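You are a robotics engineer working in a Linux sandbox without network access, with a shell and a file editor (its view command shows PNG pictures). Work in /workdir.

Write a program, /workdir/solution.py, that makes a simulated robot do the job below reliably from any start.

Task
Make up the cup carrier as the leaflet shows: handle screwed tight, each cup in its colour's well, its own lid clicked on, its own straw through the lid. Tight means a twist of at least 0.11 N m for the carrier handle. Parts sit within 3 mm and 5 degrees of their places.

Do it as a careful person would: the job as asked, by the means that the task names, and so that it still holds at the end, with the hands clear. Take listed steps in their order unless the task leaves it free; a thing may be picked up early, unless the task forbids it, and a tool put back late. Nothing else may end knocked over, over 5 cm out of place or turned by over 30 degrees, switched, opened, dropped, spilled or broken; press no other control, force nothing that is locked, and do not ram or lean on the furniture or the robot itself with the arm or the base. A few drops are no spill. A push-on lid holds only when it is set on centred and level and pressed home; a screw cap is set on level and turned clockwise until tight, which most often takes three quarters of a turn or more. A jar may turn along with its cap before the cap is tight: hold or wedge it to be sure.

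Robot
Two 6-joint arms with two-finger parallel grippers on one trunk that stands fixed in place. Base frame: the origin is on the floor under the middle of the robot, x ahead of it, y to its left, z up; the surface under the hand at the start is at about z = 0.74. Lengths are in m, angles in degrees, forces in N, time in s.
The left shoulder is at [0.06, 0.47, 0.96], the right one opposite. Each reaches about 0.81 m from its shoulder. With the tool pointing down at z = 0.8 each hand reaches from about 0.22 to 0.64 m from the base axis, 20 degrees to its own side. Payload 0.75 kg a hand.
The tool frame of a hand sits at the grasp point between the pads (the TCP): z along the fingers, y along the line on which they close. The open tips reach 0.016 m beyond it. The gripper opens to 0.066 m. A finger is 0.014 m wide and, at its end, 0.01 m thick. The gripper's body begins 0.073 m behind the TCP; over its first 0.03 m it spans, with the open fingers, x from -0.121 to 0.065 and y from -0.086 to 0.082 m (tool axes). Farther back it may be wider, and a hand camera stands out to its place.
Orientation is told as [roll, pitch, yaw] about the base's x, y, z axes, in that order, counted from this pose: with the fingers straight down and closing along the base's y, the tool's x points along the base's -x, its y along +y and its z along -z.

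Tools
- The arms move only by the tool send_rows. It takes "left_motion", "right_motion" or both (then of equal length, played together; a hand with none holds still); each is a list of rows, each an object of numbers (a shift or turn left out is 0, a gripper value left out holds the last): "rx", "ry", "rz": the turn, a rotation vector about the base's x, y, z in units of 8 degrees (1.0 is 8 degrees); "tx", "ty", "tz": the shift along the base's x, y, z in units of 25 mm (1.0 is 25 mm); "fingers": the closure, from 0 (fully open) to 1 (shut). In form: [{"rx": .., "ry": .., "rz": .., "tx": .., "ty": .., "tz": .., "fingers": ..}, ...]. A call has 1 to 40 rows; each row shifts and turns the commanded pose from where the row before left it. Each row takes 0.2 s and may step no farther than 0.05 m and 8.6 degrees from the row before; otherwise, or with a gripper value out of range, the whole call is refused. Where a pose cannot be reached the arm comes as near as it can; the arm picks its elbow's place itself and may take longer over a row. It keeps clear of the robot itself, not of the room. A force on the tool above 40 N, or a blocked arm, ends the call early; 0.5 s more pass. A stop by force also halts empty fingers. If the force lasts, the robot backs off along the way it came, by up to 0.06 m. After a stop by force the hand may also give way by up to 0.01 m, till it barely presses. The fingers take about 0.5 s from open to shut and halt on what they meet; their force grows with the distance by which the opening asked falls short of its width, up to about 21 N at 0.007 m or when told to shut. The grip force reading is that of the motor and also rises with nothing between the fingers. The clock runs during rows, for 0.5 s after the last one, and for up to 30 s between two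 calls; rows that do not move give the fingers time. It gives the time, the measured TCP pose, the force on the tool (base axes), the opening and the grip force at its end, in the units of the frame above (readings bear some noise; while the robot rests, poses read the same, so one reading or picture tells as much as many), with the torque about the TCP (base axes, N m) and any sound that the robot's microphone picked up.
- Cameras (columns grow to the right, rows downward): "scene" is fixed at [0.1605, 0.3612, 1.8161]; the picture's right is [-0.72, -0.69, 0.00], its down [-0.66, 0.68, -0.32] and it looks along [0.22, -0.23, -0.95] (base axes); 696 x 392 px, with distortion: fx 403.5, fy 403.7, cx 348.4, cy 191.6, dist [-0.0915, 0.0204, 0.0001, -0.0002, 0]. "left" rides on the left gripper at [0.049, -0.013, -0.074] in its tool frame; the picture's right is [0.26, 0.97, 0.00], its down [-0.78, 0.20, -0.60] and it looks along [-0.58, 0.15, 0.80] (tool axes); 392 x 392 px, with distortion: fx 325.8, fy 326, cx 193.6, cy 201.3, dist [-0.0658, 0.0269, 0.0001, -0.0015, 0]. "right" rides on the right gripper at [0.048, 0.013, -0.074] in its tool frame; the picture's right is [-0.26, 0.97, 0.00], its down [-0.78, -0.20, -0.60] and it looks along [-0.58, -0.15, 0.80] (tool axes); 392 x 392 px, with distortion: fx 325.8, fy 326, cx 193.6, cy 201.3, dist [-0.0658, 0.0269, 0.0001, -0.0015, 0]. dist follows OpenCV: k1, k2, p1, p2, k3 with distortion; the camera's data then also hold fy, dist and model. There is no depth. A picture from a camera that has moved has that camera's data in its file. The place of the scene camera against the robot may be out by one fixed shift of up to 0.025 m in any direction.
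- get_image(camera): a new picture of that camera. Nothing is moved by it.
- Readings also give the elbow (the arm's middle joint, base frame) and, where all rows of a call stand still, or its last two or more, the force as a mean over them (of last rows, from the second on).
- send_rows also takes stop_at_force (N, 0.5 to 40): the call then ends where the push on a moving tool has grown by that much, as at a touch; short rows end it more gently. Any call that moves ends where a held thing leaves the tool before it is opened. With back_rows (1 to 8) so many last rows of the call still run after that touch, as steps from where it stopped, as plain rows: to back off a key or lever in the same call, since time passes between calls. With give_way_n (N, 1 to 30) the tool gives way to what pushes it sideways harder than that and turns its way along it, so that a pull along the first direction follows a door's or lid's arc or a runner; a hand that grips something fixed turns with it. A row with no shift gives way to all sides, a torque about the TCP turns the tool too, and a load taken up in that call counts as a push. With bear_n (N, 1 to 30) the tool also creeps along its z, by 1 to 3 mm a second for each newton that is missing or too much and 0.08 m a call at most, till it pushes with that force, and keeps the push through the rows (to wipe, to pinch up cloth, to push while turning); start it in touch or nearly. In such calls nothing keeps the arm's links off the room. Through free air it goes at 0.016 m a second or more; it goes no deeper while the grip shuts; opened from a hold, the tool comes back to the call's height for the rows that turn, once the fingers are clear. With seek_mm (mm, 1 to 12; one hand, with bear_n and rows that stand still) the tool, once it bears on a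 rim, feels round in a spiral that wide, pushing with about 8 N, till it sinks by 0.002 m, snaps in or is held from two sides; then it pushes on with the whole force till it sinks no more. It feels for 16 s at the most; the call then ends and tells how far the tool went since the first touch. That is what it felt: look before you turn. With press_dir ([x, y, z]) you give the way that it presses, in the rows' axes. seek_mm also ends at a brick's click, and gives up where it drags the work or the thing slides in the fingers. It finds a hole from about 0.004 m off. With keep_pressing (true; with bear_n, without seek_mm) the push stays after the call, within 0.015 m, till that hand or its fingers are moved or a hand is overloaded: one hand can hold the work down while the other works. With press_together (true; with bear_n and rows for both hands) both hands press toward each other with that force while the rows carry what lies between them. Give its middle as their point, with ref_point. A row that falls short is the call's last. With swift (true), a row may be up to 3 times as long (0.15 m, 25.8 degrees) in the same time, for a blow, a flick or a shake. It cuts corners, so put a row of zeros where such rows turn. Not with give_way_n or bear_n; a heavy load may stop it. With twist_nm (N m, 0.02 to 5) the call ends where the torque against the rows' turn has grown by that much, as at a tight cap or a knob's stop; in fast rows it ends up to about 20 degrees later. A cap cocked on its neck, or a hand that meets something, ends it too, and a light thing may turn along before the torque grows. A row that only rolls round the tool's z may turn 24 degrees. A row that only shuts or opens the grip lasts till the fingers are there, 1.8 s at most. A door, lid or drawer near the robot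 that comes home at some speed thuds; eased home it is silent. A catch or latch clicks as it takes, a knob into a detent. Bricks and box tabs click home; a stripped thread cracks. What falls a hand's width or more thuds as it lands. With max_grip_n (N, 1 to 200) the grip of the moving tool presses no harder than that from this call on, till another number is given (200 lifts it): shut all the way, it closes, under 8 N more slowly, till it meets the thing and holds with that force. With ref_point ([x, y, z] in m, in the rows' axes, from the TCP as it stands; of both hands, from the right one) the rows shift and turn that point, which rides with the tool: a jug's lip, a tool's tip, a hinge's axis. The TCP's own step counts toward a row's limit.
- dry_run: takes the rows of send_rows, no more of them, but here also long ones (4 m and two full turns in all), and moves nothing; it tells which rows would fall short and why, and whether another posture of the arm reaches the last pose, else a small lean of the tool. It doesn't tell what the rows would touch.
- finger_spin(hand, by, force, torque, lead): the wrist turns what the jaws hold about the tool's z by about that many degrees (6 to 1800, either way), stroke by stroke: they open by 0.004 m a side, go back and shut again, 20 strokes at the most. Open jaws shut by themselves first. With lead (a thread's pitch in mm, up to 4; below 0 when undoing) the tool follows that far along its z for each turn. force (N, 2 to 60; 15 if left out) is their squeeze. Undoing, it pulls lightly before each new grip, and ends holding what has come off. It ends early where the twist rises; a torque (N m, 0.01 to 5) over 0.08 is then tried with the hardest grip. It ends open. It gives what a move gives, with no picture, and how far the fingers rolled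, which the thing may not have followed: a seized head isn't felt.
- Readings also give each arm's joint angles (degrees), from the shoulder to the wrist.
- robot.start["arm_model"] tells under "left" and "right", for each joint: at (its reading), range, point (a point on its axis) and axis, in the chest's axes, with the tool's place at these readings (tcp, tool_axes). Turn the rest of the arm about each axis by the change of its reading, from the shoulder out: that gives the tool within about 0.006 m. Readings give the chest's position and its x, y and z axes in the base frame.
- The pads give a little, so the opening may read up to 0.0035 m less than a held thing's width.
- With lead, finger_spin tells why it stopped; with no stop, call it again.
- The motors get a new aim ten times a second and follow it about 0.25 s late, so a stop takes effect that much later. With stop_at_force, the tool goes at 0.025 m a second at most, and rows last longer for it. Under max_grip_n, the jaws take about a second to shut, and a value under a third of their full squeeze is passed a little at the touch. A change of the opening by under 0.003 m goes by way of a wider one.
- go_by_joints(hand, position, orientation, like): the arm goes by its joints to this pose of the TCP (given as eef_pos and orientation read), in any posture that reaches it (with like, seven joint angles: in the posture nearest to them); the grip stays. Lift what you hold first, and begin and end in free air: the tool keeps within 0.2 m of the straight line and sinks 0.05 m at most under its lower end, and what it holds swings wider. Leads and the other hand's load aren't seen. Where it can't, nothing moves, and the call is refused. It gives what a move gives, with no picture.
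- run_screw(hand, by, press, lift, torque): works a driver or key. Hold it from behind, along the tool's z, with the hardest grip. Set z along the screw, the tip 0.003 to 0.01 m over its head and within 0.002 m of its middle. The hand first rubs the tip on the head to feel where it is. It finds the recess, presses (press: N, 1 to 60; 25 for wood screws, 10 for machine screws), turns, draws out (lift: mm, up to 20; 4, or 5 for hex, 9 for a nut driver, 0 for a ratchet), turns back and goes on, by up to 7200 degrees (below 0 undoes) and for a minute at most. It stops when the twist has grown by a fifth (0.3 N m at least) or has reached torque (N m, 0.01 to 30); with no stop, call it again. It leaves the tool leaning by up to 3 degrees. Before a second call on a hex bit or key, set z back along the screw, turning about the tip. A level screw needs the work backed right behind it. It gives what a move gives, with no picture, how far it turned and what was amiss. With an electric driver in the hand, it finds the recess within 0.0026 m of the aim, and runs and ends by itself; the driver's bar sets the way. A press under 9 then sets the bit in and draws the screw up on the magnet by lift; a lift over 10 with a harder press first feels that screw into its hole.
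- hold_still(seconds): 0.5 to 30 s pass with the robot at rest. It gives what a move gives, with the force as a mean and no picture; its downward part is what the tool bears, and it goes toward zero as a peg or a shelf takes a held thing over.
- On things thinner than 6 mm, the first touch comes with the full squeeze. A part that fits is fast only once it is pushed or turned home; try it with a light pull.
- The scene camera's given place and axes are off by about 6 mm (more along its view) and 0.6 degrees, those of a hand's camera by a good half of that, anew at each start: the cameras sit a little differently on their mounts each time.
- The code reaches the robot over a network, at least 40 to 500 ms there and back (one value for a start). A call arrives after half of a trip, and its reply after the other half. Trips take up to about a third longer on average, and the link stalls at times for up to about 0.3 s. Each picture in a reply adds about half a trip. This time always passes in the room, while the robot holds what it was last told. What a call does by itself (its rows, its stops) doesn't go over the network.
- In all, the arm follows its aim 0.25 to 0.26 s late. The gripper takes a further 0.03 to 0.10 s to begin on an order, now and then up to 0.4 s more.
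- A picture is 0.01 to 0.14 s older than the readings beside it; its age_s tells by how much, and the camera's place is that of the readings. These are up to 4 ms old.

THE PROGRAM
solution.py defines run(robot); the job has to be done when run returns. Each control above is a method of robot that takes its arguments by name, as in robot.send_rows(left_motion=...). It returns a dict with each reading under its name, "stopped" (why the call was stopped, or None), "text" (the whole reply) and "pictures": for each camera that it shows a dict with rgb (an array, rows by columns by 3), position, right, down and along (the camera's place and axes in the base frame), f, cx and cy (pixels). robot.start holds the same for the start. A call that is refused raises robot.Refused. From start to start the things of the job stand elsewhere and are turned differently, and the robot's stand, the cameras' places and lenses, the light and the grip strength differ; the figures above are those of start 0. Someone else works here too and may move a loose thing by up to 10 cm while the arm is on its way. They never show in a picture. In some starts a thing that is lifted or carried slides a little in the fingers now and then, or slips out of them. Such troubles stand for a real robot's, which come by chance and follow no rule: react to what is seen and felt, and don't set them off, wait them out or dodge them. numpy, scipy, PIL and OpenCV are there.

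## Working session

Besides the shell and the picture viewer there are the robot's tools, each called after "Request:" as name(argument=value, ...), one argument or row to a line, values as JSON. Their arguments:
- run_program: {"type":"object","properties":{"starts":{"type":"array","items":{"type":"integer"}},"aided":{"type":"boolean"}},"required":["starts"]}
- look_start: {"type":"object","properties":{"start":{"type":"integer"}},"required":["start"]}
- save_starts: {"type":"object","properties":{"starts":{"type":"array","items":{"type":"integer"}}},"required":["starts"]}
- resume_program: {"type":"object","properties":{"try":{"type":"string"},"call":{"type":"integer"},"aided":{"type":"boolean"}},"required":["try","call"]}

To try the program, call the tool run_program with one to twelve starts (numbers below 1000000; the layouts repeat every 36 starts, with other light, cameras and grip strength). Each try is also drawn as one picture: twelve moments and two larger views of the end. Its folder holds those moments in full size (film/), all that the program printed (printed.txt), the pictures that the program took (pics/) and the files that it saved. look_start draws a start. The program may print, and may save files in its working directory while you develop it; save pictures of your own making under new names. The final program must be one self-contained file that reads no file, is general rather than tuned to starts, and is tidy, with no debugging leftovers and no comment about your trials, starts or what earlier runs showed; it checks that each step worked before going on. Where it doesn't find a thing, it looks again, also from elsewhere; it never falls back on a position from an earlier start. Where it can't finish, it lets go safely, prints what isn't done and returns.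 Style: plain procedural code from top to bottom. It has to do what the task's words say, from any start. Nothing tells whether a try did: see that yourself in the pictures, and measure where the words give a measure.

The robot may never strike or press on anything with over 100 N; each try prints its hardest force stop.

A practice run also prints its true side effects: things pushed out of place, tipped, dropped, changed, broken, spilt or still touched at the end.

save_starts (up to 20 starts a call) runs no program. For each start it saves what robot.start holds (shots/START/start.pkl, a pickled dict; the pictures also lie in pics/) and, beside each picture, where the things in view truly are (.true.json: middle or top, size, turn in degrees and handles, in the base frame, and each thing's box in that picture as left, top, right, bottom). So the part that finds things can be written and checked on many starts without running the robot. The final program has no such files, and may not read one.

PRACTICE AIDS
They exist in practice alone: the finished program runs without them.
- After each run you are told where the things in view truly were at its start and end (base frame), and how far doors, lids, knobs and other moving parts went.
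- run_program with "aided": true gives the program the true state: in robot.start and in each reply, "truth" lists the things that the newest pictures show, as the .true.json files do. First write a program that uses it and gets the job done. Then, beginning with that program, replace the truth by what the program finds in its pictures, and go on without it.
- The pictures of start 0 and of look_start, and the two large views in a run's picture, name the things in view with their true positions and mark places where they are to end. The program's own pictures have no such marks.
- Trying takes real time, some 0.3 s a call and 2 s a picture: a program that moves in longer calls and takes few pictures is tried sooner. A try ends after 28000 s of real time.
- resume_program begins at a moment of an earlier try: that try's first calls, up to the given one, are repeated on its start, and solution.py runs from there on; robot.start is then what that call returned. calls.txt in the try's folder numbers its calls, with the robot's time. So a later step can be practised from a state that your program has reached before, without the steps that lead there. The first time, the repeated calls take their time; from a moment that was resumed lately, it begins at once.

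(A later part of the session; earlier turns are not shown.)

```bash
cd /workdir; cat src/d_survey.py src/e_grasp.py
```

```text
# ---------------------------------------------------------------- getting to know the table

STEPS = [["handle"]] + [[f"{colour} {part}" for colour in COLOURS] for part in ("cup", "lid", "straw")]
PARTS = sum(STEPS, [])
# How far out the arms, the hand cameras and the scene camera may be.
PRIOR = np.r_[np.tile(np.r_[OFFSET, SAG, SLACK], 2), np.repeat([0.0035, 0.4 * DEG, 0.0035, 0.4 * DEG, 0.02, 0.7 * DEG], 3)]


def begin(robot):
    """Sets up the arms, the cameras and the filter from the readings at the start."""
    for table in (state, arms, things, fixtures, keep_out):
        table.clear()
    state.update({"robot": robot, "x": np.zeros(STATES), "P": np.zeros((STATES, STATES)), "lenses": {}, "casts": {},
                  "front edge": 0, "clicked": False, "screwed": 0, "tight": False, "tries": 0, "done": set()})
    for hand in HANDS:
        arms[hand] = {"lag": LAG.copy(), "lag doubt": LAG_DOUBT[:, :, None] ** 2 * np.eye(4), "in_step": False, "plans": []}
    note(robot.start)
    for camera, parent in zip(CAMERAS, HANDS + (None,)):
        shot = robot.start["pictures"][camera.split()[0]]
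        axes = Rotation.from_matrix(np.array([shot["right"], shot["down"], shot["along"]]).T).as_matrix()
        attach(camera, parent, frame(axes, shot["position"]), 0)
        state["lenses"][camera] = dict(focal=np.array([shot["f"], shot["fy"]]), middle=np.array([shot["cx"], shot["cy"]]),
                                       shape=shot["rgb"].shape[:2])
        state["casts"][camera] = [colour_cast(shot["rgb"])]
    state["P"][:len(PRIOR), :len(PRIOR)] = np.diag(PRIOR ** 2)
    for hand in HANDS:
        arms[hand]["command"] = command_for(hand, arms[hand]["reading"], 0)
    fixtures["trunk"] = block((-0.375, 0.175), (-0.6, 0.6), 0.86)
    keep_out.update({"camera pole": block((-0.24, -0.14), (-0.05, 0.05), 2),
                     "side wall": block((-1, 2), (-2, -0.6), 2), "back wall": block((0.75, 2), (-2, 2), 2)})


def upright(name, z):
    """The pose that a thing would have if it stood straight with its foot at the height z."""
    pose = where(name)
    return shift(*pose[:2, 3], z) @ inverse(pointing(pose[:3, 2], np.zeros(3))) @ frame(pose[:3, :3], np.zeros(3))


def level_carrier():
    align("carrier", upright("carrier", TABLE), [1, 1, 0.0003], [0.1, 0.1, 1000])


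def sight_carrier(picture):
    """Finds the carrier in one picture of a camera that may still be far out, and feeds the filter."""
    if "carrier" in things and observe("carrier", picture):
        return True
    picture["pose"] = locate(picture["camera"], picture["at"])[0]
    for guess in candidates("carrier", [picture]):
        result = fit("carrier", guess, spread(0.03, 6), [picture], 12)
        if result["share"] > 0.6 and result["seen"] > 50:
            if "carrier" not in things:
                attach("carrier", None, guess, spread([0.03, 0.03, 0.0003], [0.1, 0.1, 10]))
            return bool(observe("carrier", picture, result["pose"]))
    return False


def sight_fingers(hand, pictures):
    """Learns how a camera sits on its hand from the open fingers, which stay put in all its pictures."""
    rgb = np.max([picture["rgb"] for picture in pictures if picture["camera"] == hand + " camera"], 0)
    grey = rgb.mean(2).clip(0, 255).astype(np.uint8)
    dark = grey < cv2.threshold(grey, 0, 1, cv2.THRESH_OTSU)[0]
    picture = bare_picture(hand + " camera", readings())
    picture.update(rgb=rgb, labels=np.where(dark, RUBBER, PLAIN).astype(np.uint8), robot=np.full(grey.shape, np.inf))
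    attach("open fingers", hand, where(hand), spread(0.0003, 0.2))
    result = fit("open fingers", where(hand), spread(0.004, 0.5), [picture], 32)
    observe("open fingers", picture, result["pose"])
    del things["open fingers"]


def reweigh(pictures):
    """Weighs all pictures afresh, as the first ones were weighed round a poor estimate."""
    fixed = np.r_[0:12, 18:30, 36:len(PRIOR)]
    doubts = PRIOR.copy()
    doubts[fixed] *= 2
    state["P"] = np.diag(np.r_[doubts, np.tile(np.repeat([0.01, 5 * DEG], 3), len(SHAPES))] ** 2)
    for hand in HANDS:
        sight_fingers(hand, pictures)
    for before, picture in zip(pictures[:1] + pictures, pictures):
        for hand in HANDS:
            fade_slack(hand, norm(picture["at"][hand] - before["at"][hand]))
        for name in present():
            observe(name, picture, where(name), 8)
    feed(np.eye(STATES)[fixed], -state["x"][fixed], np.diag(PRIOR[fixed] ** 2))
    level_carrier()


def calibrate():
    """Learns the errors of arms and cameras from views of the carrier, high above everything. Gives the pictures."""
    keep_out.update(front=block((0.2, 2), (-2, 2), TABLE + 0.23), back=block((0.65, 2), (-2, 2), TABLE + 0.29))
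    for hand in HANDS:
        lifted = where(hand)
        lifted[2, 3] = max(lifted[2, 3], 1.04)
        if not np.isnan(joints_for(hand, lifted, 1)).any():
            glide(hand, lifted, 0.03, free=False)
    for hand in sorted(HANDS, key=lambda hand: -abs(where(hand)[1, 3])):
        park(hand)
    pictures = [shoot("scene camera")]
    sight_carrier(pictures[0])
    for hand in HANDS:
        working = viewpoints(hand, np.array([0.45, SHOULDER[hand][1] / 3, 0.8]), 0.3, 0.4)[::8]
        seen = 0
        for _ in range(12):
            if "carrier" in things:
                derivative = np.vstack([offset_derivative(hand, "carrier", tool(hand, q) @ shift(z=0.1), {hand: q}) for q in working])
                go_to_view(hand, where("carrier")[:3, 3], ["carrier"], derivative, 0.3, 0.5)
            else:
                travel(hand, viewpoints(hand, chance.normal([0.45, 0.1, TABLE], [0.05, 0.08, 0]), 0.4, 0.5)[0])
            pictures.append(shoot(hand + " camera"))
            seen += sight_carrier(pictures[-1])
            if seen == 6:
                break
        if seen < 4:
            raise Setback(f"the {hand} camera does not find the carrier")
        park(hand)
    reweigh(pictures)
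    return pictures


def insight(picture, spots):
    """For each spot, how well a picture fixes its place: the inverse of a covariance."""
    rays = spots - picture["pose"][:3, 3]
    across = np.eye(3) - unit(rays)[:, :, None] * unit(rays)[:, None]
    return across * (shows(picture, spots) / norm(rays).clip(0.3) ** 2)[:, None, None]


def look_around(hand, spots, pictures, count):
    """Adds pictures from where the hand's camera tells most about the spots that is not yet known."""
    camera = hand + " camera"
    known = 2 * np.eye(3) + sum(insight(picture, spots) for picture in pictures)
    views = np.vstack([chance.permutation(viewpoints(hand, spot, 0.3, 0.55, 400))[:10] for spot in chance.choice(spots, 12)])
    insights = np.array([insight(bare_picture(camera, readings() | {hand: q - joint_error(hand, q)}), spots) for q in views])
    for _ in range(min(count, len(views))):
        doubts = np.trace(inverse(known + insights), axis1=2, axis2=3).mean(1)
        best = (doubts * (1 + 0.15 * norm((views - joints(hand)) * LEVERS))).argmin()
        known, insights[best] = known + insights[best], 0
        try:
            travel(hand, views[best])
        except Setback:
            continue
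        pictures.append(shoot(camera))


def take_stock(names, pictures):
    """Searches the pictures for those of these things that are not known, and notes the ones found."""
    for name in names:
        pose = None if name in things else search(name, pictures)
        if pose is not None:
            attach(name, None, pose, wobble(name, 0.002, 2))


def note_leaflet(pictures):
    """Finds the leaflet behind the carrier, as the leaning plane on which the pictures' patterns agree."""
    x, y = where("carrier")[:2, 3]
    lean, cell, feet, agreement = 32 * DEG, 0.004, np.arange(x + 0.05, x + 0.45, 0.004), []
    greys = [np.where(picture["robot"] < np.inf, np.nan, cv2.GaussianBlur(picture["rgb"].mean(2), (0, 0), 1)) for picture in pictures]
    for foot in feet:
        plane = np.array([[0, cell * np.sin(lean), foot], [cell, 0, y - 0.5], [0, cell * np.cos(lean), TABLE + 0.01], [0, 0, 1]])
        patterns = []
        for picture, grey in zip(pictures, greys):
            lens = np.c_[np.diag(np.r_[picture["focal"], 1])[:, :2], np.r_[picture["middle"], 1]]
            flat = cv2.warpPerspective(grey, lens @ (inverse(picture["pose"]) @ plane)[:3], (250, 72),
                                       flags=cv2.WARP_INVERSE_MAP | cv2.INTER_LINEAR, borderValue=np.nan)
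            patterns.append(np.nan_to_num(cv2.Laplacian(flat, -1, ksize=5) / 300).clip(-1, 1))
        products = (np.sum(patterns, 0) ** 2 - np.sum(np.square(patterns), 0)) / (np.count_nonzero(patterns, 0) ** 2 + 5)
        agreement.append(np.convolve(products.sum(0), np.ones(round(0.42 / cell)), "same"))
    best = np.max(agreement, 1).argmax()
    middle = np.flatnonzero(agreement[best] > 0.98 * agreement[best].max()).mean()
    foot = shift(feet[best], y - 0.5 + middle * cell, TABLE)
    fixtures["leaflet"] = (foot @ turn(1, lean), [box_part(PLAIN, 0.012, 0.43, 0.315)])
    fixtures["leaflet's stand"] = (foot @ shift(x=0.145), [box_part(PLAIN, 0.1, 0.43, 0.15)])
    x, y = foot[:2, 3]
    keep_out.update({"back wall": block((x + 0.2, 2), (-2, 2), 2), "next leaflet": block((x - 0.03, 2), (y + 0.55, 2), TABLE + 0.29),
                     "next workplace": block((0.2, 2), (y + 0.7, 2), TABLE + 0.29)})


def note_rack():
    """Places the board with the sockets by the straws that still stand in it."""
    places = [where(f"{colour} straw")[:2, 3] - SOCKETS[colour] for colour in COLOURS if f"{colour} straw" in things
              and things[f"{colour} straw"]["parent"] is None and where(f"{colour} straw")[2, 2] > 0.98]
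    if places:
        fixtures["rack"] = (shift(*np.median(places, 0), TABLE), RACK)


def survey(pictures):
    """Finds all parts, and what else stands among them."""
    ahead, middle = where("carrier")[:2, 3]
    keep_out["back wall"] = block((max(ahead + 0.3, 0.75), 2), (-2, 2), 2)
    for count in (5, 3, 3):
        for hand, side in zip(HANDS, (1, -1)):
            spots = chance.uniform((0.28, 0.08, TABLE), (0.8, 0.55, TABLE + 0.18), (150, 3)) * [1, side, 1] + [0, middle, 0]
            look_around(hand, spots, pictures, count)
            park(hand)
        pictures.append(shoot("scene camera"))
        take_stock(["tray"] + PARTS, pictures)
        if all(name in things for name in PARTS):
            break
    reweigh(pictures)
    note_leaflet(pictures)
    note_rack()
    del keep_out["front"], keep_out["back"]
    state["places"] = np.array([where(name)[:2, 3] for name in present() if name != "tray"])
    state["front edge"] = state["places"][:, 0].min() - 0.07


# ---------------------------------------------------------------- choosing grips

# The ways to hold each kind of thing: height on its axis, depth between the fingers, width there,
# handicap, and the tool's tilts from the axis (above 0 with the hand's camera underneath).
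HOLDS = {
    "handle": [(0.182, 0.004, 0.03, 0, range(-90, 91, 15)), (0.11, 0.009, 0.01, 1, (-120, -90, -60, 60, 90, 120))],
    "cup": [(0.1155, 0, 0.052, 0, range(-45, 46, 15)), (0.088, 0.004, 0.048, 0.1, (-90, -75, -60, 60, 75, 90)),
            (0.025, 0.004, 0.043, 1, (-120, -90, 90, 120))],
    "lid": [(0.0175, 0.011, 0.022, 0, (-10, 0, 10)), (0.0195, 0.011, 0.022, 0.1, (-30, -20, 20, 30)),
            (0.0205, 0.011, 0.022, 0.3, (-40, 40, 50)), (0.0055, 0.009, 0.059, 1, (-120, -90, -60, 60, 90, 120, 180))],
    "straw": [(0.16, 0.006, 0.008, 0, range(-90, 91, 15)), (0.16, 0.013, 0.008, 0.6, (-90, 90)),
              (0.09, 0.008, 0.008, 1, (-120, -90, -60, 60, 90, 120))],
}
GRIPS = {sort: [dict(tool=shift(z=height) @ turn(1, np.pi - tilt * DEG) @ shift(-0.003, 0, -depth), width=width,
                     opening=min(OPEN, width + 0.026), handicap=handicap + abs(tilt + 15) / 150)
                for height, depth, width, handicap, tilts in holds for tilt in tilts] for sort, holds in HOLDS.items()}
AZIMUTHS = turn(2, np.arange(24) * 15 * DEG)
BACK = 0.07    # how far the open hand stands off before and after a grip
LIFT = {"handle": 0.03, "cup": 0.03, "lid": 0.03, "straw": 0.055}       # to get a thing clear of its place
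DROP = {"handle": 0.03, "cup": 0.048, "lid": 0.025, "straw": 0.15}      # the way down into its seat


def seat(name):
    """What a part is mounted on, and its pose on that."""
    colour = name.split()[0]
    if name == "handle":
        return "carrier", shift(z=PLATE)
    if kind(name) == "cup":
        return "carrier", shift(*WELLS[colour], PLATE)
    if kind(name) == "lid":
        return colour + " cup", shift(z=CUP - 0.0063)
    return colour + " lid", shift(z=0.01 - CUP)


def seat_pose(name):
    base, pose = seat(name)
    return where(base) @ pose


def margin(hand, q):
    """How far the joints are from their limits, and the wrist from being straight."""
    reading = q - state["x"][SLOTS[hand]][:6]
    return np.minimum(np.minimum(reading - LOWEST, HIGHEST - reading).min(-1), np.abs(q[..., 4]) - 8 * DEG)


def postures(hand, tools, opening, rise, scene):
    """Rates working at each of these tool poses, with the wrist bent either way.

    Gives the merits, and the joint angles there, half and fully raised, and half and fully backed off.
    """
    stages = np.stack([tools, shift(z=rise / 2) @ tools, shift(z=rise) @ tools, tools @ shift(z=-BACK / 2), tools @ shift(z=-BACK)], 1)
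    q = np.concatenate([joints_for(hand, stages, bend) for bend in (1, -1)])
    margins = np.nan_to_num(margin(hand, q).min(1), nan=-1)
    able = np.flatnonzero((margins > 3 * DEG) & (np.ptp(np.nan_to_num(q), axis=1).max(1) < 70 * DEG))
    rooms = np.zeros(len(q))
    for stage in range(5):
        if len(able):
            found = room(hand, q[able, stage], scene, opening)
            rooms[able] = np.minimum(rooms[able], found) if stage else found
            able = able[found > 0.003]
    roomy = rooms.clip(0, 0.03) / 0.03 - 3 * (1 - rooms / CLOSE).clip(0)
    awkward = 1.4 * (70 * DEG - q[:, 0, 2]).clip(0) + 0.3 * (q[:, 0, 4] < 0) + 0.1 * np.abs(q[:, 0, 3])    # a straight elbow is unsteady
    return np.where(rooms > 0.003, roomy + margins.clip(0, 25 * DEG) / (25 * DEG) - awkward, -np.inf), q


def scene_with(name, pose, arm=None):
    """The obstacles to an empty hand if a part were at pose; arm holds the other arm's balls, if it is in the way."""
    return dict(solids=surroundings([name], keep_out | {"part": (pose, SHAPES[name])}), load=np.zeros((0, 4)), arm=arm)


def compatible(sort):
    """For each two grips, whether two hands can have them at once."""
    balls = [hand_balls("left", grip["tool"], grip["opening"]) for grip in GRIPS[sort]]
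    return np.array([[(ball_gaps(put(AZIMUTHS[::2], first[0]), first[1], *second) > 0.018).sum() > 1 for second in balls] for first in balls])


def grip_values(name):
    """For each hand and grip, how well the part gets from there to its seat, with the other hand's help if need be."""
    sort, values = kind(name), {}
    scene = scene_with(name, seat_pose(name))
    handicaps = np.array([grip["handicap"] for grip in GRIPS[sort]])
    for hand in HANDS:
        values[hand] = np.array([postures(hand, seat_pose(name) @ AZIMUTHS @ grip["tool"], grip["opening"], DROP[sort], scene)[0].max()
                                 for grip in GRIPS[sort]]) - handicaps
    stands = np.array([sort != "straw" and grip["tool"][2, 2] < -0.6 for grip in GRIPS[sort]])
    by_table = np.where(stands, max(values[hand][stands].max(initial=-np.inf) for hand in HANDS) - 2.5 - handicaps, -np.inf)
    values, both = {hand: np.maximum(values[hand], by_table) for hand in HANDS}, compatible(sort)
    for _ in range(2):
        values = {hand: np.maximum(values[hand], np.where(both, values[OTHER[hand]], -np.inf).max(1) - 4 - handicaps) for hand in HANDS}
    return values


def best_grip(hand, name, pose, values, rise, scene):
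    """The best way to take a part at pose: its merit, the hand, the grip and the joint angles."""
    best = (-np.inf, hand, None, None)
    for index in np.argsort(-values):
        grip = GRIPS[kind(name)][index]
        if values[index] + 2 > best[0]:
            merits, q = postures(hand, pose @ AZIMUTHS @ grip["tool"], grip["opening"], rise, scene)
            merits += values[index] + chance.normal(0, 0.15 * state["tries"], len(merits))
            if merits.max() > best[0]:
                best = (merits.max(), hand, grip, q[merits.argmax()])
    return best


def plan_pick(name):
    """The best way to pick a part up, as best_grip gives it."""
    values, scene = grip_values(name), scene_with(name, where(name))
    return max((best_grip(hand, name, where(name), values[hand], LIFT[kind(name)], scene) for hand in HANDS), key=lambda way: way[0])


def plan_step(names):
    """How far to turn the carrier clockwise so that a seat comes handy, and which of these parts to fetch then."""
    base, wishes = things["carrier"]["base"], []
    for merit, name in sorted(((plan_pick(name)[0], name) for name in names), reverse=True):
        wish = 0
        for angle in np.arange(40, 360, 40) * DEG:
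            cost = 0.6 + 0.15 * angle
            if state["tight"] and merit + cost < 3:
                things["carrier"]["base"] = base @ turn(2, -angle)
                merit, wish = max((merit, wish), (plan_pick(name)[0] - cost, angle))
        things["carrier"]["base"] = base
        if merit > -np.inf and wish == 0:
            return 0, name
        if merit > -np.inf:
            wishes.append((wish, name))
    if not wishes:
        raise Setback(f"no hand can take the {names[0]} to its place")
    return min(wishes)


def plan_placing(hand, name, pose, rise):
    """The merit and the joint angles with which a hand puts what it holds at pose."""
    tools = pose @ AZIMUTHS @ inverse(where(name)) @ where(hand)
    merits, q = postures(hand, tools, arms[hand]["grip"]["opening"], rise, scene_with(name, pose))
    merits += chance.normal(0, 0.15 * state["tries"], len(merits)) - 0.1 * np.nan_to_num(norm((q[:, 2] - joints(hand)) * LEVERS))
    return merits.max(), q[merits.argmax()]


def plan_put_down(hand, name, values):
    """Where the hand can stand its part, or lay its straw, for the other hand to take: the merit and the joint angles."""
    places = chance.dirichlet(np.full(len(state["places"]), 0.2), 400) @ state["places"]
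    poses = shift(*places.T, TABLE + BOARD)
    if kind(name) == "straw":
        poses = poses @ turn(2, chance.uniform(0, 2 * np.pi, len(poses))) @ shift(-STRAW / 2, 0, 0.004) @ turn(1, np.pi / 2)
    axes = put(poses, np.outer(np.linspace(0, 2 * SHAPES[name][0]["centre"][2, 3], 4), UP))
    free = distances(surroundings([name]), axes.reshape(-1, 3)).min(0).reshape(-1, 4).min(1) > (0.03 if kind(name) == "straw" else 0.065)
    poses = poses[free & (axes[..., 0].min(1) > state["front edge"] + 0.07)]
    poses = poses[np.argsort(np.max([norm(poses[:, :3, 3] - SHOULDER[each]) for each in HANDS], 0))]
    options = [(-np.inf, None)]
    for pose in poses[(np.linspace(0, 0.9, 18) ** 2 * len(poses)).astype(int)] if len(poses) else []:
        merit, stages = plan_placing(hand, name, pose, LIFT[kind(name)])
        if merit > -np.inf:
            taken = best_grip(OTHER[hand], name, pose, values, LIFT[kind(name)], scene_with(name, pose))[0]
            options.append((merit + max(taken, -10), stages))
    return max(options, key=lambda option: option[0])


def plan_handover(giver, name, values):
    """How to pass a part on in the air: the merit, the giver's joint angles, and the taker's grip and joint angles."""
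    middles = chance.normal([np.mean(state["places"][:, 0]), 0.0, 1.06], [0.02, 0.08, 0.04], (600, 3))
    poses = frame(Rotation.random(len(middles), random_state=chance).as_matrix(), middles) @ inverse(SHAPES[name][0]["centre"])
    opening, best = arms[giver]["grip"]["opening"], (-np.inf, None, None, None)
    merits, q = postures(giver, poses @ inverse(where(name)) @ where(giver), opening, 0, obstacles(giver, other_arm=False))
    for index in np.argsort(-merits)[:30]:
        if merits[index] > -np.inf:
            pose = poses[index % len(poses)]
            centres, radii = arm_balls(giver, q[index, [0, 4]], opening)
            merit, _, *plan = best_grip(OTHER[giver], name, pose, values, 0, scene_with(name, pose, (centres.reshape(-1, 3), np.tile(radii, 2))))
            if merit + merits[index] > best[0]:
                best = (merit + merits[index], q[index], *plan)
    return best


def plan_stroke(most):
    """The hand and grip for a long clockwise turn of the handle, the joint angles to begin with, and the turn."""
    count, options = len(AZIMUTHS), []
    scene = scene_with("handle", where("handle"))
    riders = [name for name in state["done"] if name != "handle"]    # these turn along with the hand
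    sweep = scene | dict(solids=surroundings(riders, keep_out))
    following = np.roll(np.arange(2 * count).reshape(2, count), 1, axis=1).ravel()
    for hand in HANDS:
        for grip in (grip for grip in GRIPS["handle"] if grip["width"] > 0.02):
            tools = where("handle") @ AZIMUTHS @ grip["tool"]
            merits, q = postures(hand, tools, grip["opening"], 0, sweep)
            starts = postures(hand, tools, grip["opening"], 0, scene)[0] if riders else merits
            linked = (merits > -np.inf) & (merits[following] > -np.inf) & (np.abs(q[following, 0] - q[:, 0]).max(1) < 40 * DEG)
            for first in np.flatnonzero(linked & (starts > -np.inf)):
                chain, angle = [first], 0
                while linked[chain[-1]] and angle < most:
                    chain.append(following[chain[-1]])
                    angle = min(angle + 2 * np.pi / count, most)
                    on_facets = first % 3 == 0
                    worth = np.log(angle) + 0.25 * min(merits[chain].min(), starts[first]) - 0.3 * grip["handicap"] + 0.15 * on_facets
                    options.append((worth + chance.normal(0, 0.04 * state["tries"]), hand, grip, q[first], angle))
    if not options:
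        raise Setback("no hand can turn the handle")
    return max(options, key=lambda option: option[0])[1:]
```

```bash
cd /workdir; cat src/f_skills.py src/g_job.py
```

```text
# ---------------------------------------------------------------- fine moves

def onto(name, target):
    """The pose of a thing brought onto the foot and axis of target, turned no more than needed."""
    relative = inverse(target) @ where(name)
    return target @ inverse(pointing(relative[:3, 2], np.zeros(3))) @ frame(relative[:3, :3], np.zeros(3))


def tool_for(name, pose):
    """The tool pose that takes a held thing to pose."""
    return pose @ inverse(where(name)) @ where(things[name]["parent"])


def settle(hand, goal, key):
    """Glides to goal, and corrects until a point that rides with the tool, now at key, is about there."""
    key = inverse(where(hand)) @ key[:, 3]
    for _ in range(4):
        glide(hand, goal)
        if norm((where(hand) - goal) @ key * [1, 1, 0.5, 0]) < 0.0014:
            return


def leaning(hand, q, force, point):
    """The joint angles to aim for, so that an arm that is held at q presses down with force at point."""
    return q - force * np.r_[UP, np.cross(point, UP)] @ screws(links(hand, q)) / STIFFNESS


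def press(hand, name, force):
    """Presses a held part down on what it stands on, and eases off again."""
    start = joints(hand)
    follow(hand, start + eased(4)[:, None] * (leaning(hand, start, force, where(name)[:3, 3]) - start), free=False)
    ease_off(hand)


def ease_off(hand):
    send(hand, [command_for(hand, arms[hand]["reading"], 0)])


def grip_doubt(name, scale):
    """The covariance of a held thing that may have slid and swivelled between the pads."""
    pads = inverse(where(name)) @ where(things[name]["parent"]) @ shift(0.003, 0, 0.006)
    return spread(np.array([0.0015, 0.0004, 0.0015]) * scale, np.array([0.7, 2, 0.7]) * scale, pads) + wobble(name, 0, 0)


def inspect(hand, doubts, name, base, tolerance):
    """Looks from this hand, then from the other, until it is known within tolerance how name stands against base.

    doubts holds the things to look for, with how far each may have moved since it was last seen.
    """
    unseen, derivative = dict(doubts), offset_derivative(name, base, where(name))
    for look in range(5):
        viewer = OTHER[hand] if look else hand
        if look and not go_to_view(viewer, where(name)[:3, 3], list(doubts), derivative):
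            break
        picture = shoot(viewer + " camera")
        for each in doubts:
            if each not in unseen:
                observe(each, picture)
            elif retrace(each, picture, unseen[each]):
                del unseen[each]
        if not unseen and (doubt_of(derivative, state["P"]) < tolerance or look >= 2):
            break
    if unseen:
        raise Setback(f"the {next(iter(unseen))} is not where it should be")


# ---------------------------------------------------------------- taking, passing on and putting down

def holds(hand):
    return abs(arms[hand]["gap"] - arms[hand]["grip"]["width"] + 0.002) < 0.0055


def close_on(hand, name, grip, stages):
    """Goes to stand off a thing, steers in by sight, and closes the fingers on it."""
    planned, goal = where(name), tool(hand, stages[0])
    arms[hand]["grip"] = grip
    set_fingers(hand, grip["opening"])
    travel(hand, stages[4])
    spot = np.r_[0, 0, (inverse(planned) @ goal)[2, 3], 1]
    moving = "carrier" if things[name]["parent"] == "carrier" else name
    loosen(moving, wobble(moving, 0.003, 1.5))
    for back in (0.03, 0):
        picture = shoot(hand + " camera")
        seen = {each: observe(each, picture) for each in present() if each != name}
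        seen[name] = retrace(name, picture, wobble(name, 0.01, 8))
        if (not seen[name] if back else seen[name] is False) or norm((where(name) - planned) @ spot) > 0.015:
            raise Setback(f"the {name} is not where it was")
        tilt = pointing(inverse(planned)[:3, :3] @ where(name)[:3, 2], np.zeros(3))
        aim = frame(planned[:3, :3], (where(name) @ spot)[:3]) @ tilt @ shift(z=-spot[2]) @ inverse(planned) @ goal
        settle(hand, aim @ shift(z=-back), where(hand))
    set_fingers(hand, 0)
    if not holds(hand):
        raise Setback(f"the {hand} hand did not get hold of the {name}")


def take_up(hand, name):
    """Notes that a thing rides in the hand; the fingers centre it and turn its axis square to their closing line."""
    pose = inverse(where(hand)) @ where(name)
    axis = pose[:3, 2] * [1, 0, 1]
    pose = frame(pose[:3, :3], pose[:3, 3] * [1, 0, 1]) @ pointing(axis @ pose[:3, :3], np.zeros(3))
    attach(name, hand, where(hand) @ pose, 0)
    loosen(name, grip_doubt(name, 1))


def release(hand):
    """Opens the fingers and backs the hand off."""
    set_fingers(hand, arms[hand]["grip"]["opening"])
    glide(hand, where(hand) @ shift(z=-BACK), free=False)
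    arms[hand]["plans"] = []


def pick(name):
    merit, hand, grip, stages = plan_pick(name)
    if merit == -np.inf:
        raise Setback(f"no hand can take the {name} to its place")
    park(OTHER[hand])
    close_on(hand, name, grip, stages)
    take_up(hand, name)
    glide(hand, shift(z=LIFT[kind(name)]) @ where(hand), free=False)
    glance(hand + " camera")


def hand_over(giver, name, presenting, grip, stages):
    taker = OTHER[giver]
    park(taker)
    travel(giver, presenting[0])
    loosen(name, grip_doubt(name, 1))
    close_on(taker, name, grip, stages)
    take_up(taker, name)
    release(giver)
    park(giver)


def put_down(hand, name, stages):
    """Sets a held part on the table, or on a board if there is one."""
    park(OTHER[hand])
    travel(hand, stages[2])
    for depth in (0, BOARD):
        goal = shift(z=-depth) @ tool(hand, stages[0])
        glide(hand, goal, 0.006, free=False)
    ease_off(hand)
    attach(name, None, where(name), wobble(name, 0.003, 3))
    release(hand)
    glance(hand + " camera")


# ---------------------------------------------------------------- seating

RIM = {"handle": STUD_TOP - PLATE, "cup": WELL_TOP - PLATE, "lid": 0.0063, "straw": CUP + LID - 0.01}    # heights over the seat
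HOVER = 0.01    # over that rim, while lining up


def height(name):
    return (inverse(seat_pose(name)) @ where(name))[2, 3]


def over_seat(name, above):
    """The tool pose that holds a part on its seat's axis, this far above the seat."""
    return tool_for(name, onto(name, seat_pose(name) @ shift(z=above)))


def take_aim(hand, name):
    """Finds out how a held part stands to its seat."""
    base = seat(name)[0]
    loosen(name, grip_doubt(name, 1.5))
    loosen("carrier", wobble("carrier", 0.002, 1))
    doubts = {base: wobble(base, 0.003, 2), name: grip_doubt(name, 8)} if base != "carrier" else {name: grip_doubt(name, 8)}
    planned = seat_pose(name)
    inspect(hand, {"carrier": wobble("carrier", 0.02, 15)} | doubts, name, base, 0.001)
    if norm((seat_pose(name) - planned)[:3, 3]) > 0.012:
        raise Setback("the carrier has moved")


def hover(hand, name):
    """Brings a held part right over its seat."""
    for _ in range(2):
        settle(hand, over_seat(name, RIM[kind(name)] + HOVER), where(name))
        glance(hand + " camera")
        if norm((inverse(seat_pose(name)) @ where(name))[:2, 3]) < 0.0016:
            return


def lower(hand, name, above):
    """Leads a held part down its seat's axis; gives the height at which it ends."""
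    glide(hand, over_seat(name, above), 0.006, free=False)
    return height(name)


def insert(hand, name):
    """Lowers a part that is lined up into its seat. False if it is stopped at the rim."""
    sort = kind(name)
    if sort == "lid":
        state["clicked"] = False
        if any(lower(hand, name, above) < 0.0045 for above in (0.001, -0.001)):
            press(hand, name, 18)
        return state["clicked"]
    if not any(lower(hand, name, RIM[sort] - depth) < RIM[sort] - 0.004 for depth in (0.009, 0.012)):
        return False
    if sort == "handle":
        press(hand, name, 6)
    else:
        lower(hand, name, 0)
        ease_off(hand)
    return True


def seated(name):
    """Whether a part is in its seat; the handle may still ride high on its thread."""
    if name not in things or seat(name)[0] not in things or things[name]["parent"] in HANDS:
        return False
    middle = shift(z=0.01) if name == "handle" else SHAPES[name][0]["centre"]
    offset = inverse(seat_pose(name) @ middle) @ where(name) @ middle
    return norm(offset[:2, 3]) < 0.004 and abs(offset[2, 3]) < (0.01 if name == "handle" else 0.004) and offset[2, 2] > np.cos(5 * DEG)


def install(hand, name, stages):
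    """Puts a held part in its seat, lets go and checks how it sits."""
    base = seat(name)[0]
    park(OTHER[hand])
    arms[hand]["plans"] = list(stages)
    travel(hand, stages[2])
    for attempt in range(6):
        if attempt % 2 == 0:
            take_aim(hand, name)
        hover(hand, name)
        if insert(hand, name):
            break
        lower(hand, name, RIM[kind(name)] + HOVER)
    else:
        raise Setback(f"the {name} does not go into its place")
    attach(name, base, where(name), wobble(name, 0.002, 1.5))
    release(hand)
    loosen("carrier", wobble("carrier", 0.002, 1))
    inspect(hand, {name: wobble(name, 0.006, 4)}, name, base, 0.0013)
    if not seated(name) and kind(name) != "lid":    # a lid's click tells more than the pictures
        raise Setback(f"the {name} does not sit right")
    state["done"].add(name)


# ---------------------------------------------------------------- screwing

PITCH = 0.0013
BEARING = 6    # N on the handle, so that the table holds the carrier with well over the twist that is asked for


def twirl(hand, angle, force, **options):
    """Turns the knob clockwise, bearing down on it with force; gives the reason if that was stopped."""
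    knob = where(hand) @ (inverse(where(hand)) @ where("handle") @ [0, 0, KNOB, 1] * [1, 0, 1, 1])
    turns = -angle * eased(int(angle / (5 * DEG)) + 2)
    sinking = 0 if state["tight"] else turns * PITCH / (2 * np.pi)
    path = trace(hand, shift(*knob[:2], sinking) @ turn(2, turns) @ shift(*-knob[:2]) @ where(hand))
    return follow(hand, [leaning(hand, q, force, knob[:3]) for q in path], free=False, **options)


def clockwise(before, after, about):
    """The clockwise turn from one pose to another that lies nearest to about."""
    turned = -untwist(after @ inverse(before))[5]
    return (turned - about + np.pi) % (2 * np.pi) + about - np.pi


def stroke(most):
    """Turns the handle clockwise once; gives how far the hand turned and how far the carrier did.

    Until the handle is tight the hand bears down on it; after that it lifts the carrier off the table.
    """
    hand, grip, stages, angle = plan_stroke(most)
    park(OTHER[hand])
    close_on(hand, "handle", grip, stages)
    start, before = where(hand), where("carrier")
    if state["tight"]:
        glide(hand, shift(z=0.012) @ start, free=False)
        twirl(hand, angle, 0)
        glide(hand, shift(z=(start - where(hand))[2, 3]) @ where(hand), 0.006, free=False)
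    else:
        twirl(hand, angle, BEARING, twist_nm=0.2)
    angle = clockwise(start, where(hand), angle / 2)
    ease_off(hand)
    release(hand)
    handle = inverse(before) @ where("handle") @ turn(2, -angle)
    attach("carrier", None, before @ turn(2, -angle * state["tight"]), wobble("carrier", 0.005, 4))
    doubt = wobble("carrier", 0.012, 25)
    if not any(retrace("carrier", shoot(camera), doubt) for camera in (hand + " camera", "scene camera")):
        inspect(hand, {"carrier": wobble("carrier", 0.02, 60)}, "carrier", None, 1)
    along = clockwise(before, where("carrier"), angle / 2)
    attach("handle", "carrier", where("carrier") @ turn(2, along) @ handle, wobble("handle", 0.001, 0.5))
    return angle, along


def screw_tight():
    for _ in range(20):
        angle, along = stroke(max(100 * DEG, min(300 * DEG, 1100 * DEG - state["screwed"])))
        state["screwed"] += angle - along
        if state["screwed"] > 900 * DEG and (along > 6 * DEG or angle < 30 * DEG):
            state["tight"] = True
            return
    raise Setback("the handle does not come tight")


def turn_carrier(angle):
    for _ in range(8):
        if angle > 20 * DEG:
            angle -= stroke(angle)[1]


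# ---------------------------------------------------------------- taking stock again

def forget(name):
    for rider in present():
        if things[rider]["parent"] == name:
            attach(rider, None, where(rider), wobble(rider, 0.003, 2))
    del things[name]


def free_hand(hand):
    """After a setback, lifts what the hand still holds, or else opens it and backs it off."""
    if load(hand) and not holds(hand):
        forget(load(hand))
    if load(hand) and arms[hand]["plans"]:
        glide(hand, shift(z=max(DROP[kind(load(hand))] - height(load(hand)), 0)) @ where(hand), free=False)
    elif not load(hand) and "grip" in arms[hand] and arms[hand]["gap"] < arms[hand]["grip"]["opening"] - 0.004:
        release(hand)
    arms[hand]["plans"] = []


def check_places(pictures):
    """Forgets the loose things that most pictures do not show where they were, and finds the carrier again."""
    for name in present():
        fixed = things[name]["parent"] in HANDS or name == "handle" and state["screwed"] > np.pi
        loosen(name, wobble(name, 0.002, 1))
        verdicts = [observe(name, picture) for picture in pictures]
        if fixed or verdicts.count(False) <= verdicts.count(True):
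            continue
        if name != "carrier":
            forget(name)
        elif (pose := search(name, pictures)) is not None:
            attach(name, None, pose, wobble(name, 0.003, 2))


def look_again(spot):
    """Looks round spot, then ever wider until all parts are found, and notes which of them are in place."""
    hands = [hand for hand in HANDS if not load(hand)]
    for hand in hands:
        park(hand)
    keep_out["unknown"] = block((0.2, 2), (-2, 2), TABLE + 0.21)
    pictures = []
    try:
        for radius, count in ((0.08, 2), (0.2, 3), (0.4, 5)):
            spots = chance.normal([*spot[:2], TABLE + 0.05], [radius / 2, radius, 0.04], (100, 3)).clip((0.25, -0.55, TABLE), (0.8, 0.8, 1))
            for hand in hands:
                look_around(hand, spots, pictures, count)
                park(hand)
            pictures.append(shoot("scene camera"))
            check_places(pictures)
            take_stock(["tray"] + PARTS, pictures)
            if all(name in things for name in PARTS):
                break
    finally:
        del keep_out["unknown"]
    for name in PARTS:
        sure = name in state["done"] and name in things and (kind(name) == "lid" or name == "handle" and state["screwed"] > np.pi)
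        state["done"].discard(name)
        if sure or seated(name) and kind(name) != "lid":
            state["done"].add(name)
            if things[name]["parent"] is None:
                attach(name, seat(name)[0], where(name), wobble(name, 0.002, 1.5))


# ---------------------------------------------------------------- the job

def due():
    """The parts that are still to be mounted in the first open step of the leaflet."""
    return next(filter(None, ([name for name in step if name not in state["done"]] for step in STEPS)), [])


def deliver(hand, name):
    """Mounts a held part; if this grip will not do, passes it to the other hand or puts it down."""
    if name in due() and state["tries"] % 3 != 2:
        merit, stages = plan_placing(hand, name, seat_pose(name), DROP[kind(name)])
        if merit > -1.5 - state["tries"]:
            return install(hand, name, stages)
    values = grip_values(name)[OTHER[hand]]
    merit, stages = plan_put_down(hand, name, values)
    if merit < -2:
        other_merit, *plan = plan_handover(hand, name, values)
        if other_merit - 2 > merit:
            return hand_over(hand, name, *plan)
    if stages is None:
        raise Setback(f"there is no room to put the {name} down")
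    return put_down(hand, name, stages)


def work():
    """Takes the next step. False if none is left."""
    for hand in HANDS:
        if load(hand):
            state["spot"] = where("carrier")[:3, 3]
            deliver(hand, load(hand))
            return True
    if "handle" in state["done"] and not state["tight"]:
        screw_tight()
    elif due():
        names = [name for name in due() if name in things]
        if not names:
            raise Setback(f"the {due()[0]} is not to be seen")
        angle, name = plan_step(names)
        turn_carrier(angle)
        state["spot"] = where(name)[:3, 3]
        pick(name)
    else:
        look_again(where("carrier")[:3, 3])
        return bool(due())
    return True


def leave():
    """Puts down whatever is still held, and takes both arms away."""
    for hand in HANDS:
        try:
            free_hand(hand)
            if name := load(hand):
                stages = plan_put_down(hand, name, np.full(len(GRIPS[kind(name)]), -np.inf))[1]
                if stages is not None:
                    put_down(hand, name, stages)
            park(hand)
        except (Setback, state["robot"].Refused) as setback:
            print(f"While leaving: {setback}")


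def run(robot):
    begin(robot)
    survey(calibrate())
    upset, progress = False, 0
    for _ in range(80):
        try:
            if upset:
                for hand in HANDS:
                    free_hand(hand)
                look_again(state["spot"])
            upset = False
            if not work():
                break
        except (Setback, robot.Refused) as setback:
            print(f"Setback: {setback}")
            upset, state["tries"] = True, state["tries"] + 1
        if len(state["done"]) > progress:
            progress, state["tries"] = len(state["done"]), 0
        if state["tries"] > 7:
            break
    leave()
    undone = [name for name in PARTS if name not in state["done"] or name == "handle" and not state["tight"]]
    print("Not done: " + ", ".join(undone) if undone else "The carrier is made up.")
```

```bash
cd /workdir; grep "before easing" runs/024_start26/log.txt | cut -c1-150; grep "before easing" runs/024_start20/log.txt | cut -c1-150; cat dev/calls.py; python3 dev/calls.py 024_start26 left 150-158; python3 dev/calls.py 024_start26 left 206-218; cat dev/v1.py | head -40
```

```text
[82 242s] =  before easing right gap 30.2 grip 31.9 F [-0.4, -2.6, 3.3] T [-0.12, -0.42, -0.1]
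[100 287s] =  before easing left gap 28.9 grip 33.3 F [0.9, -1.2, 3.9] T [-0.28, -0.05, 0.03]
[116 324s] =  before easing left gap 28.8 grip 33.1 F [1.5, 0.0, 1.5] T [-0.53, -0.33, -0.01]
[135 363s] =  before easing left gap 28.7 grip 32.9 F [1.8, -1.2, 0.9] T [0.13, 0.12, -0.02]
[154 392s] =  before easing left gap 29.1 grip 32.8 F [-2.1, 1.4, 0.7] T [-0.3, -0.43, -0.02]
[167 412s] =  before easing left gap 29.0 grip 32.9 F [-2.6, 1.7, -0.1] T [-0.24, -0.33, -0.04]
[183 431s] =  before easing left gap 29.0 grip 33.7 F [-1.1, 1.9, -1.4] T [-0.27, -0.35, -0.06]
[198 464s] =  before easing left gap 29.0 grip 33.2 F [8.0, -6.6, 7.4] T [0.04, 0.2, 0.26]
[210 484s] =  before easing left gap 28.9 grip 33.3 F [1.6, -1.8, 5.9] T [0.02, -0.01, -0.26]
[77 229s] =  before easing right gap 30.7 grip 32.9 F [5.9, 6.8, 5.7] T [-0.12, -0.02, -0.12]
[96 277s] =  before easing left gap 29.6 grip 33.1 F [5.2, -3.1, 5.3] T [0.09, 0.19, -0.1]
[109 306s] =  before easing left gap 29.3 grip 32.9 F [4.2, -3.1, 7.0] T [-0.25, 0.06, -0.04]
[123 331s] =  before easing left gap 29.0 grip 32.9 F [5.4, -2.9, 4.8] T [0.23, 0.16, -0.12]
[138 358s] =  before easing left gap 29.3 grip 32.2 F [-9.4, 3.3, -0.6] T [-0.45, -0.36, 0.15]
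[151 387s] =  before easing left gap 29.2 grip 32.8 F [-1.1, -0.9, 4.1] T [-0.48, -0.48, 0.12]
[163 416s] =  before easing left gap 29.0 grip 33.1 F [0.2, -1.6, 4.2] T [-0.39, -0.12, 0.13]
[175 439s] =  before easing left gap 29.1 grip 33.7 F [-5.4, 2.3, 4.6] T [-0.43, -0.12, 0.02]
[189 471s] =  before easing left gap 29.3 grip 32.9 F [-3.7, 2.0, 5.7] T [-0.43, -0.21, 0.19]
[201 500s] =  before easing left gap 29.2 grip 32.4 F [5.8, -3.8, 5.0] T [0.17, 0.01, -0.03]
[220 530s] =  before easing left gap 29.2 grip 33.5 F [7.8, -3.8, 2.8] T [0.15, 0.33, -0.13]
[234 554s] =  before easing left gap 29.6 grip 33.4 F [-4.5, 2.9, -0.4] T [0.02, -0.56, 0.26]
[248 577s] =  before easing left gap 29.1 grip 32.9 F [1.4, -3.2, 3.3] T [0.48, -0.09, 0.27]
[264 604s] =  before easing left gap 29.2 grip 33.2 F [4.9, -3.0, 2.2] T [0.18, 0.01, 0.04]
[280 629s] =  before easing left gap 29.3 grip 32.7 F [-1.3, 0.9, -0.3] T [0.05, -0.59, 0.5]
[294 655s] =  before easing left gap 29.3 grip 32.6 F [0.4, -1.1, 0.7] T [0.2, -0.17, 0.12]
import sys,pickle
rec=pickle.load(open('/workdir/runs/%s/rec.pkl'%sys.argv[1],'rb')); h=sys.argv[2]
for a in sys.argv[3:]:
    lo,hi=(map(int,a.split('-')) if '-' in a else (int(a),int(a)))
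    for i in range(lo,hi+1):
        e=rec[i-1]; r=e['r']
        if h+'_eef_pos' in r: print(i,e['name'][:4],len(e['k'].get(h+'_motion',[])),r['time_s'],r[h+'_eef_pos'],r[h+'_orientation'],'gap %.1f'%(r[h+'_finger_gap']*1e3),r[h+'_grasp_force'],r[h+'_contact_force'],r[h+'_torque'],r.get('heard') or '','STOP' if r['stopped'] else '')
150 send 4 401.4 [0.3616, 0.1263, 0.9381] [1.2, -0.7, 66.4] gap 55.8 0.0 [-4.0, 3.5, -2.8] [-0.11, -0.15, -0.01]  
151 send 4 402.8 [0.3623, 0.1256, 0.9383] [1.0, -0.6, 66.4] gap 55.8 0.1 [3.1, -4.7, -1.2] [0.06, 0.01, -0.01]  
152 send 4 404.2 [0.3616, 0.1264, 0.9391] [0.9, -0.5, 66.4] gap 55.8 0.1 [5.2, -6.8, 0.7] [0.2, 0.11, -0.02]  
153 send 2 405.6 [0.3623, 0.1269, 0.9392] [0.8, -0.5, 66.5] gap 29.1 33.3 [3.2, -4.8, 0.6] [0.24, 0.15, -0.04]  
154 send 40 408.1 [0.3652, 0.125, 0.939] [1.1, 0.2, 34.6] gap 29.1 32.8 [-2.1, 1.4, 0.7] [-0.3, -0.43, -0.02]  STOP
155 send 1 408.9 [0.3652, 0.125, 0.939] [1.1, 0.2, 34.7] gap 29.1 33.1 [-2.0, 2.0, 0.7] [-0.29, -0.38, -0.01]  
156 send 2 410.1 [0.3654, 0.1247, 0.9386] [1.0, 0.2, 34.9] gap 56.1 0.0 [3.6, -3.8, 1.9] [0.18, 0.12, -0.07]  
157 send 11 412.9 [0.365, 0.1252, 1.0056] [1.3, 0.2, 35.4] gap 56.1 0.0 [-3.4, 4.6, -3.3] [-0.13, -0.15, -0.01]  
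206 send 8 504.6 [0.3644, 0.1275, 0.9717] [1.1, -0.7, 61.8] gap 55.7 0.1 [5.0, -5.1, 1.7] [0.14, 0.06, -0.02]  
208 send 7 507.4 [0.3637, 0.1285, 0.9419] [1.0, -0.6, 61.8] gap 55.7 0.1 [2.8, -2.6, 0.1] [0.01, -0.04, 0.0]  
209 send 2 508.8 [0.3638, 0.1286, 0.9414] [0.9, -0.6, 61.8] gap 29.1 32.8 [3.6, -3.9, -0.5] [0.19, 0.18, 0.01]  
210 send 25 510.3 [0.361, 0.1274, 0.9408] [1.4, -0.2, 54.6] gap 28.9 33.3 [1.6, -1.8, 5.9] [0.02, -0.01, -0.26]  STOP
211 send 1 511.1 [0.3607, 0.1271, 0.9409] [1.4, -0.2, 55.0] gap 28.9 32.9 [1.6, -2.3, 4.5] [0.08, 0.06, -0.2]  
212 send 2 512.3 [0.3609, 0.1269, 0.9408] [1.3, -0.2, 55.7] gap 55.9 0.0 [0.7, -1.6, 0.4] [0.21, 0.15, -0.02]  
213 send 11 515.1 [0.361, 0.1265, 1.0078] [1.5, -0.3, 57.0] gap 55.9 0.1 [-0.2, -0.5, -2.5] [-0.12, -0.15, 0.03]  
215 send 2 516.9 [0.3609, 0.1266, 1.0081] [1.6, -0.3, 57.0] gap 55.9 0.1 [-0.7, 0.7, -2.0] [-0.12, -0.19, 0.03]  
216 go_b 0 517.7 [0.3608, 0.1267, 1.008] [1.6, -0.3, 57.0] gap 55.9 0.0 [5.3, -5.8, 2.9] [0.21, 0.09, 0.0]  
217 send 12 520.7 [0.3534, 0.147, 1.006] [1.0, 14.0, 99.4] gap 55.9 0.1 [0.2, -0.5, 0.6] [-0.15, -0.04, 0.02]  
from show import *
# usage: v1.py run scale cols [labels] idx...
run=sys.argv[1]; sc=float(sys.argv[2]); cols=int(sys.argv[3]); a=sys.argv[4:]
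lab='l' in a; raw='r' in a; a=[int(x) for x in a if x not in 'lr']
rec=load_rec(run); ims=[]
for i in [max(j for j in pics(rec) if j<=k) for k in a] or pics(rec):
    pic=picture_at(rec,i); before=[(n,where(n)) for n in present()]
    for n in present(): observe(n,pic)
    pic['pose']=locate(pic['camera'],pic['at'])[0]
    im=draw(pic,[] if raw else [(n,where(n)) for n in present()],sc); cv2.putText(im,str(i)+pic['camera'][0],(3,16),0,.6,(0,255,255),2); ims.append(im)
    if lab: ims.append(draw(pic,[],sc,labels=True))
mont(ims,'/workdir/v/a.png',cols,1)
```

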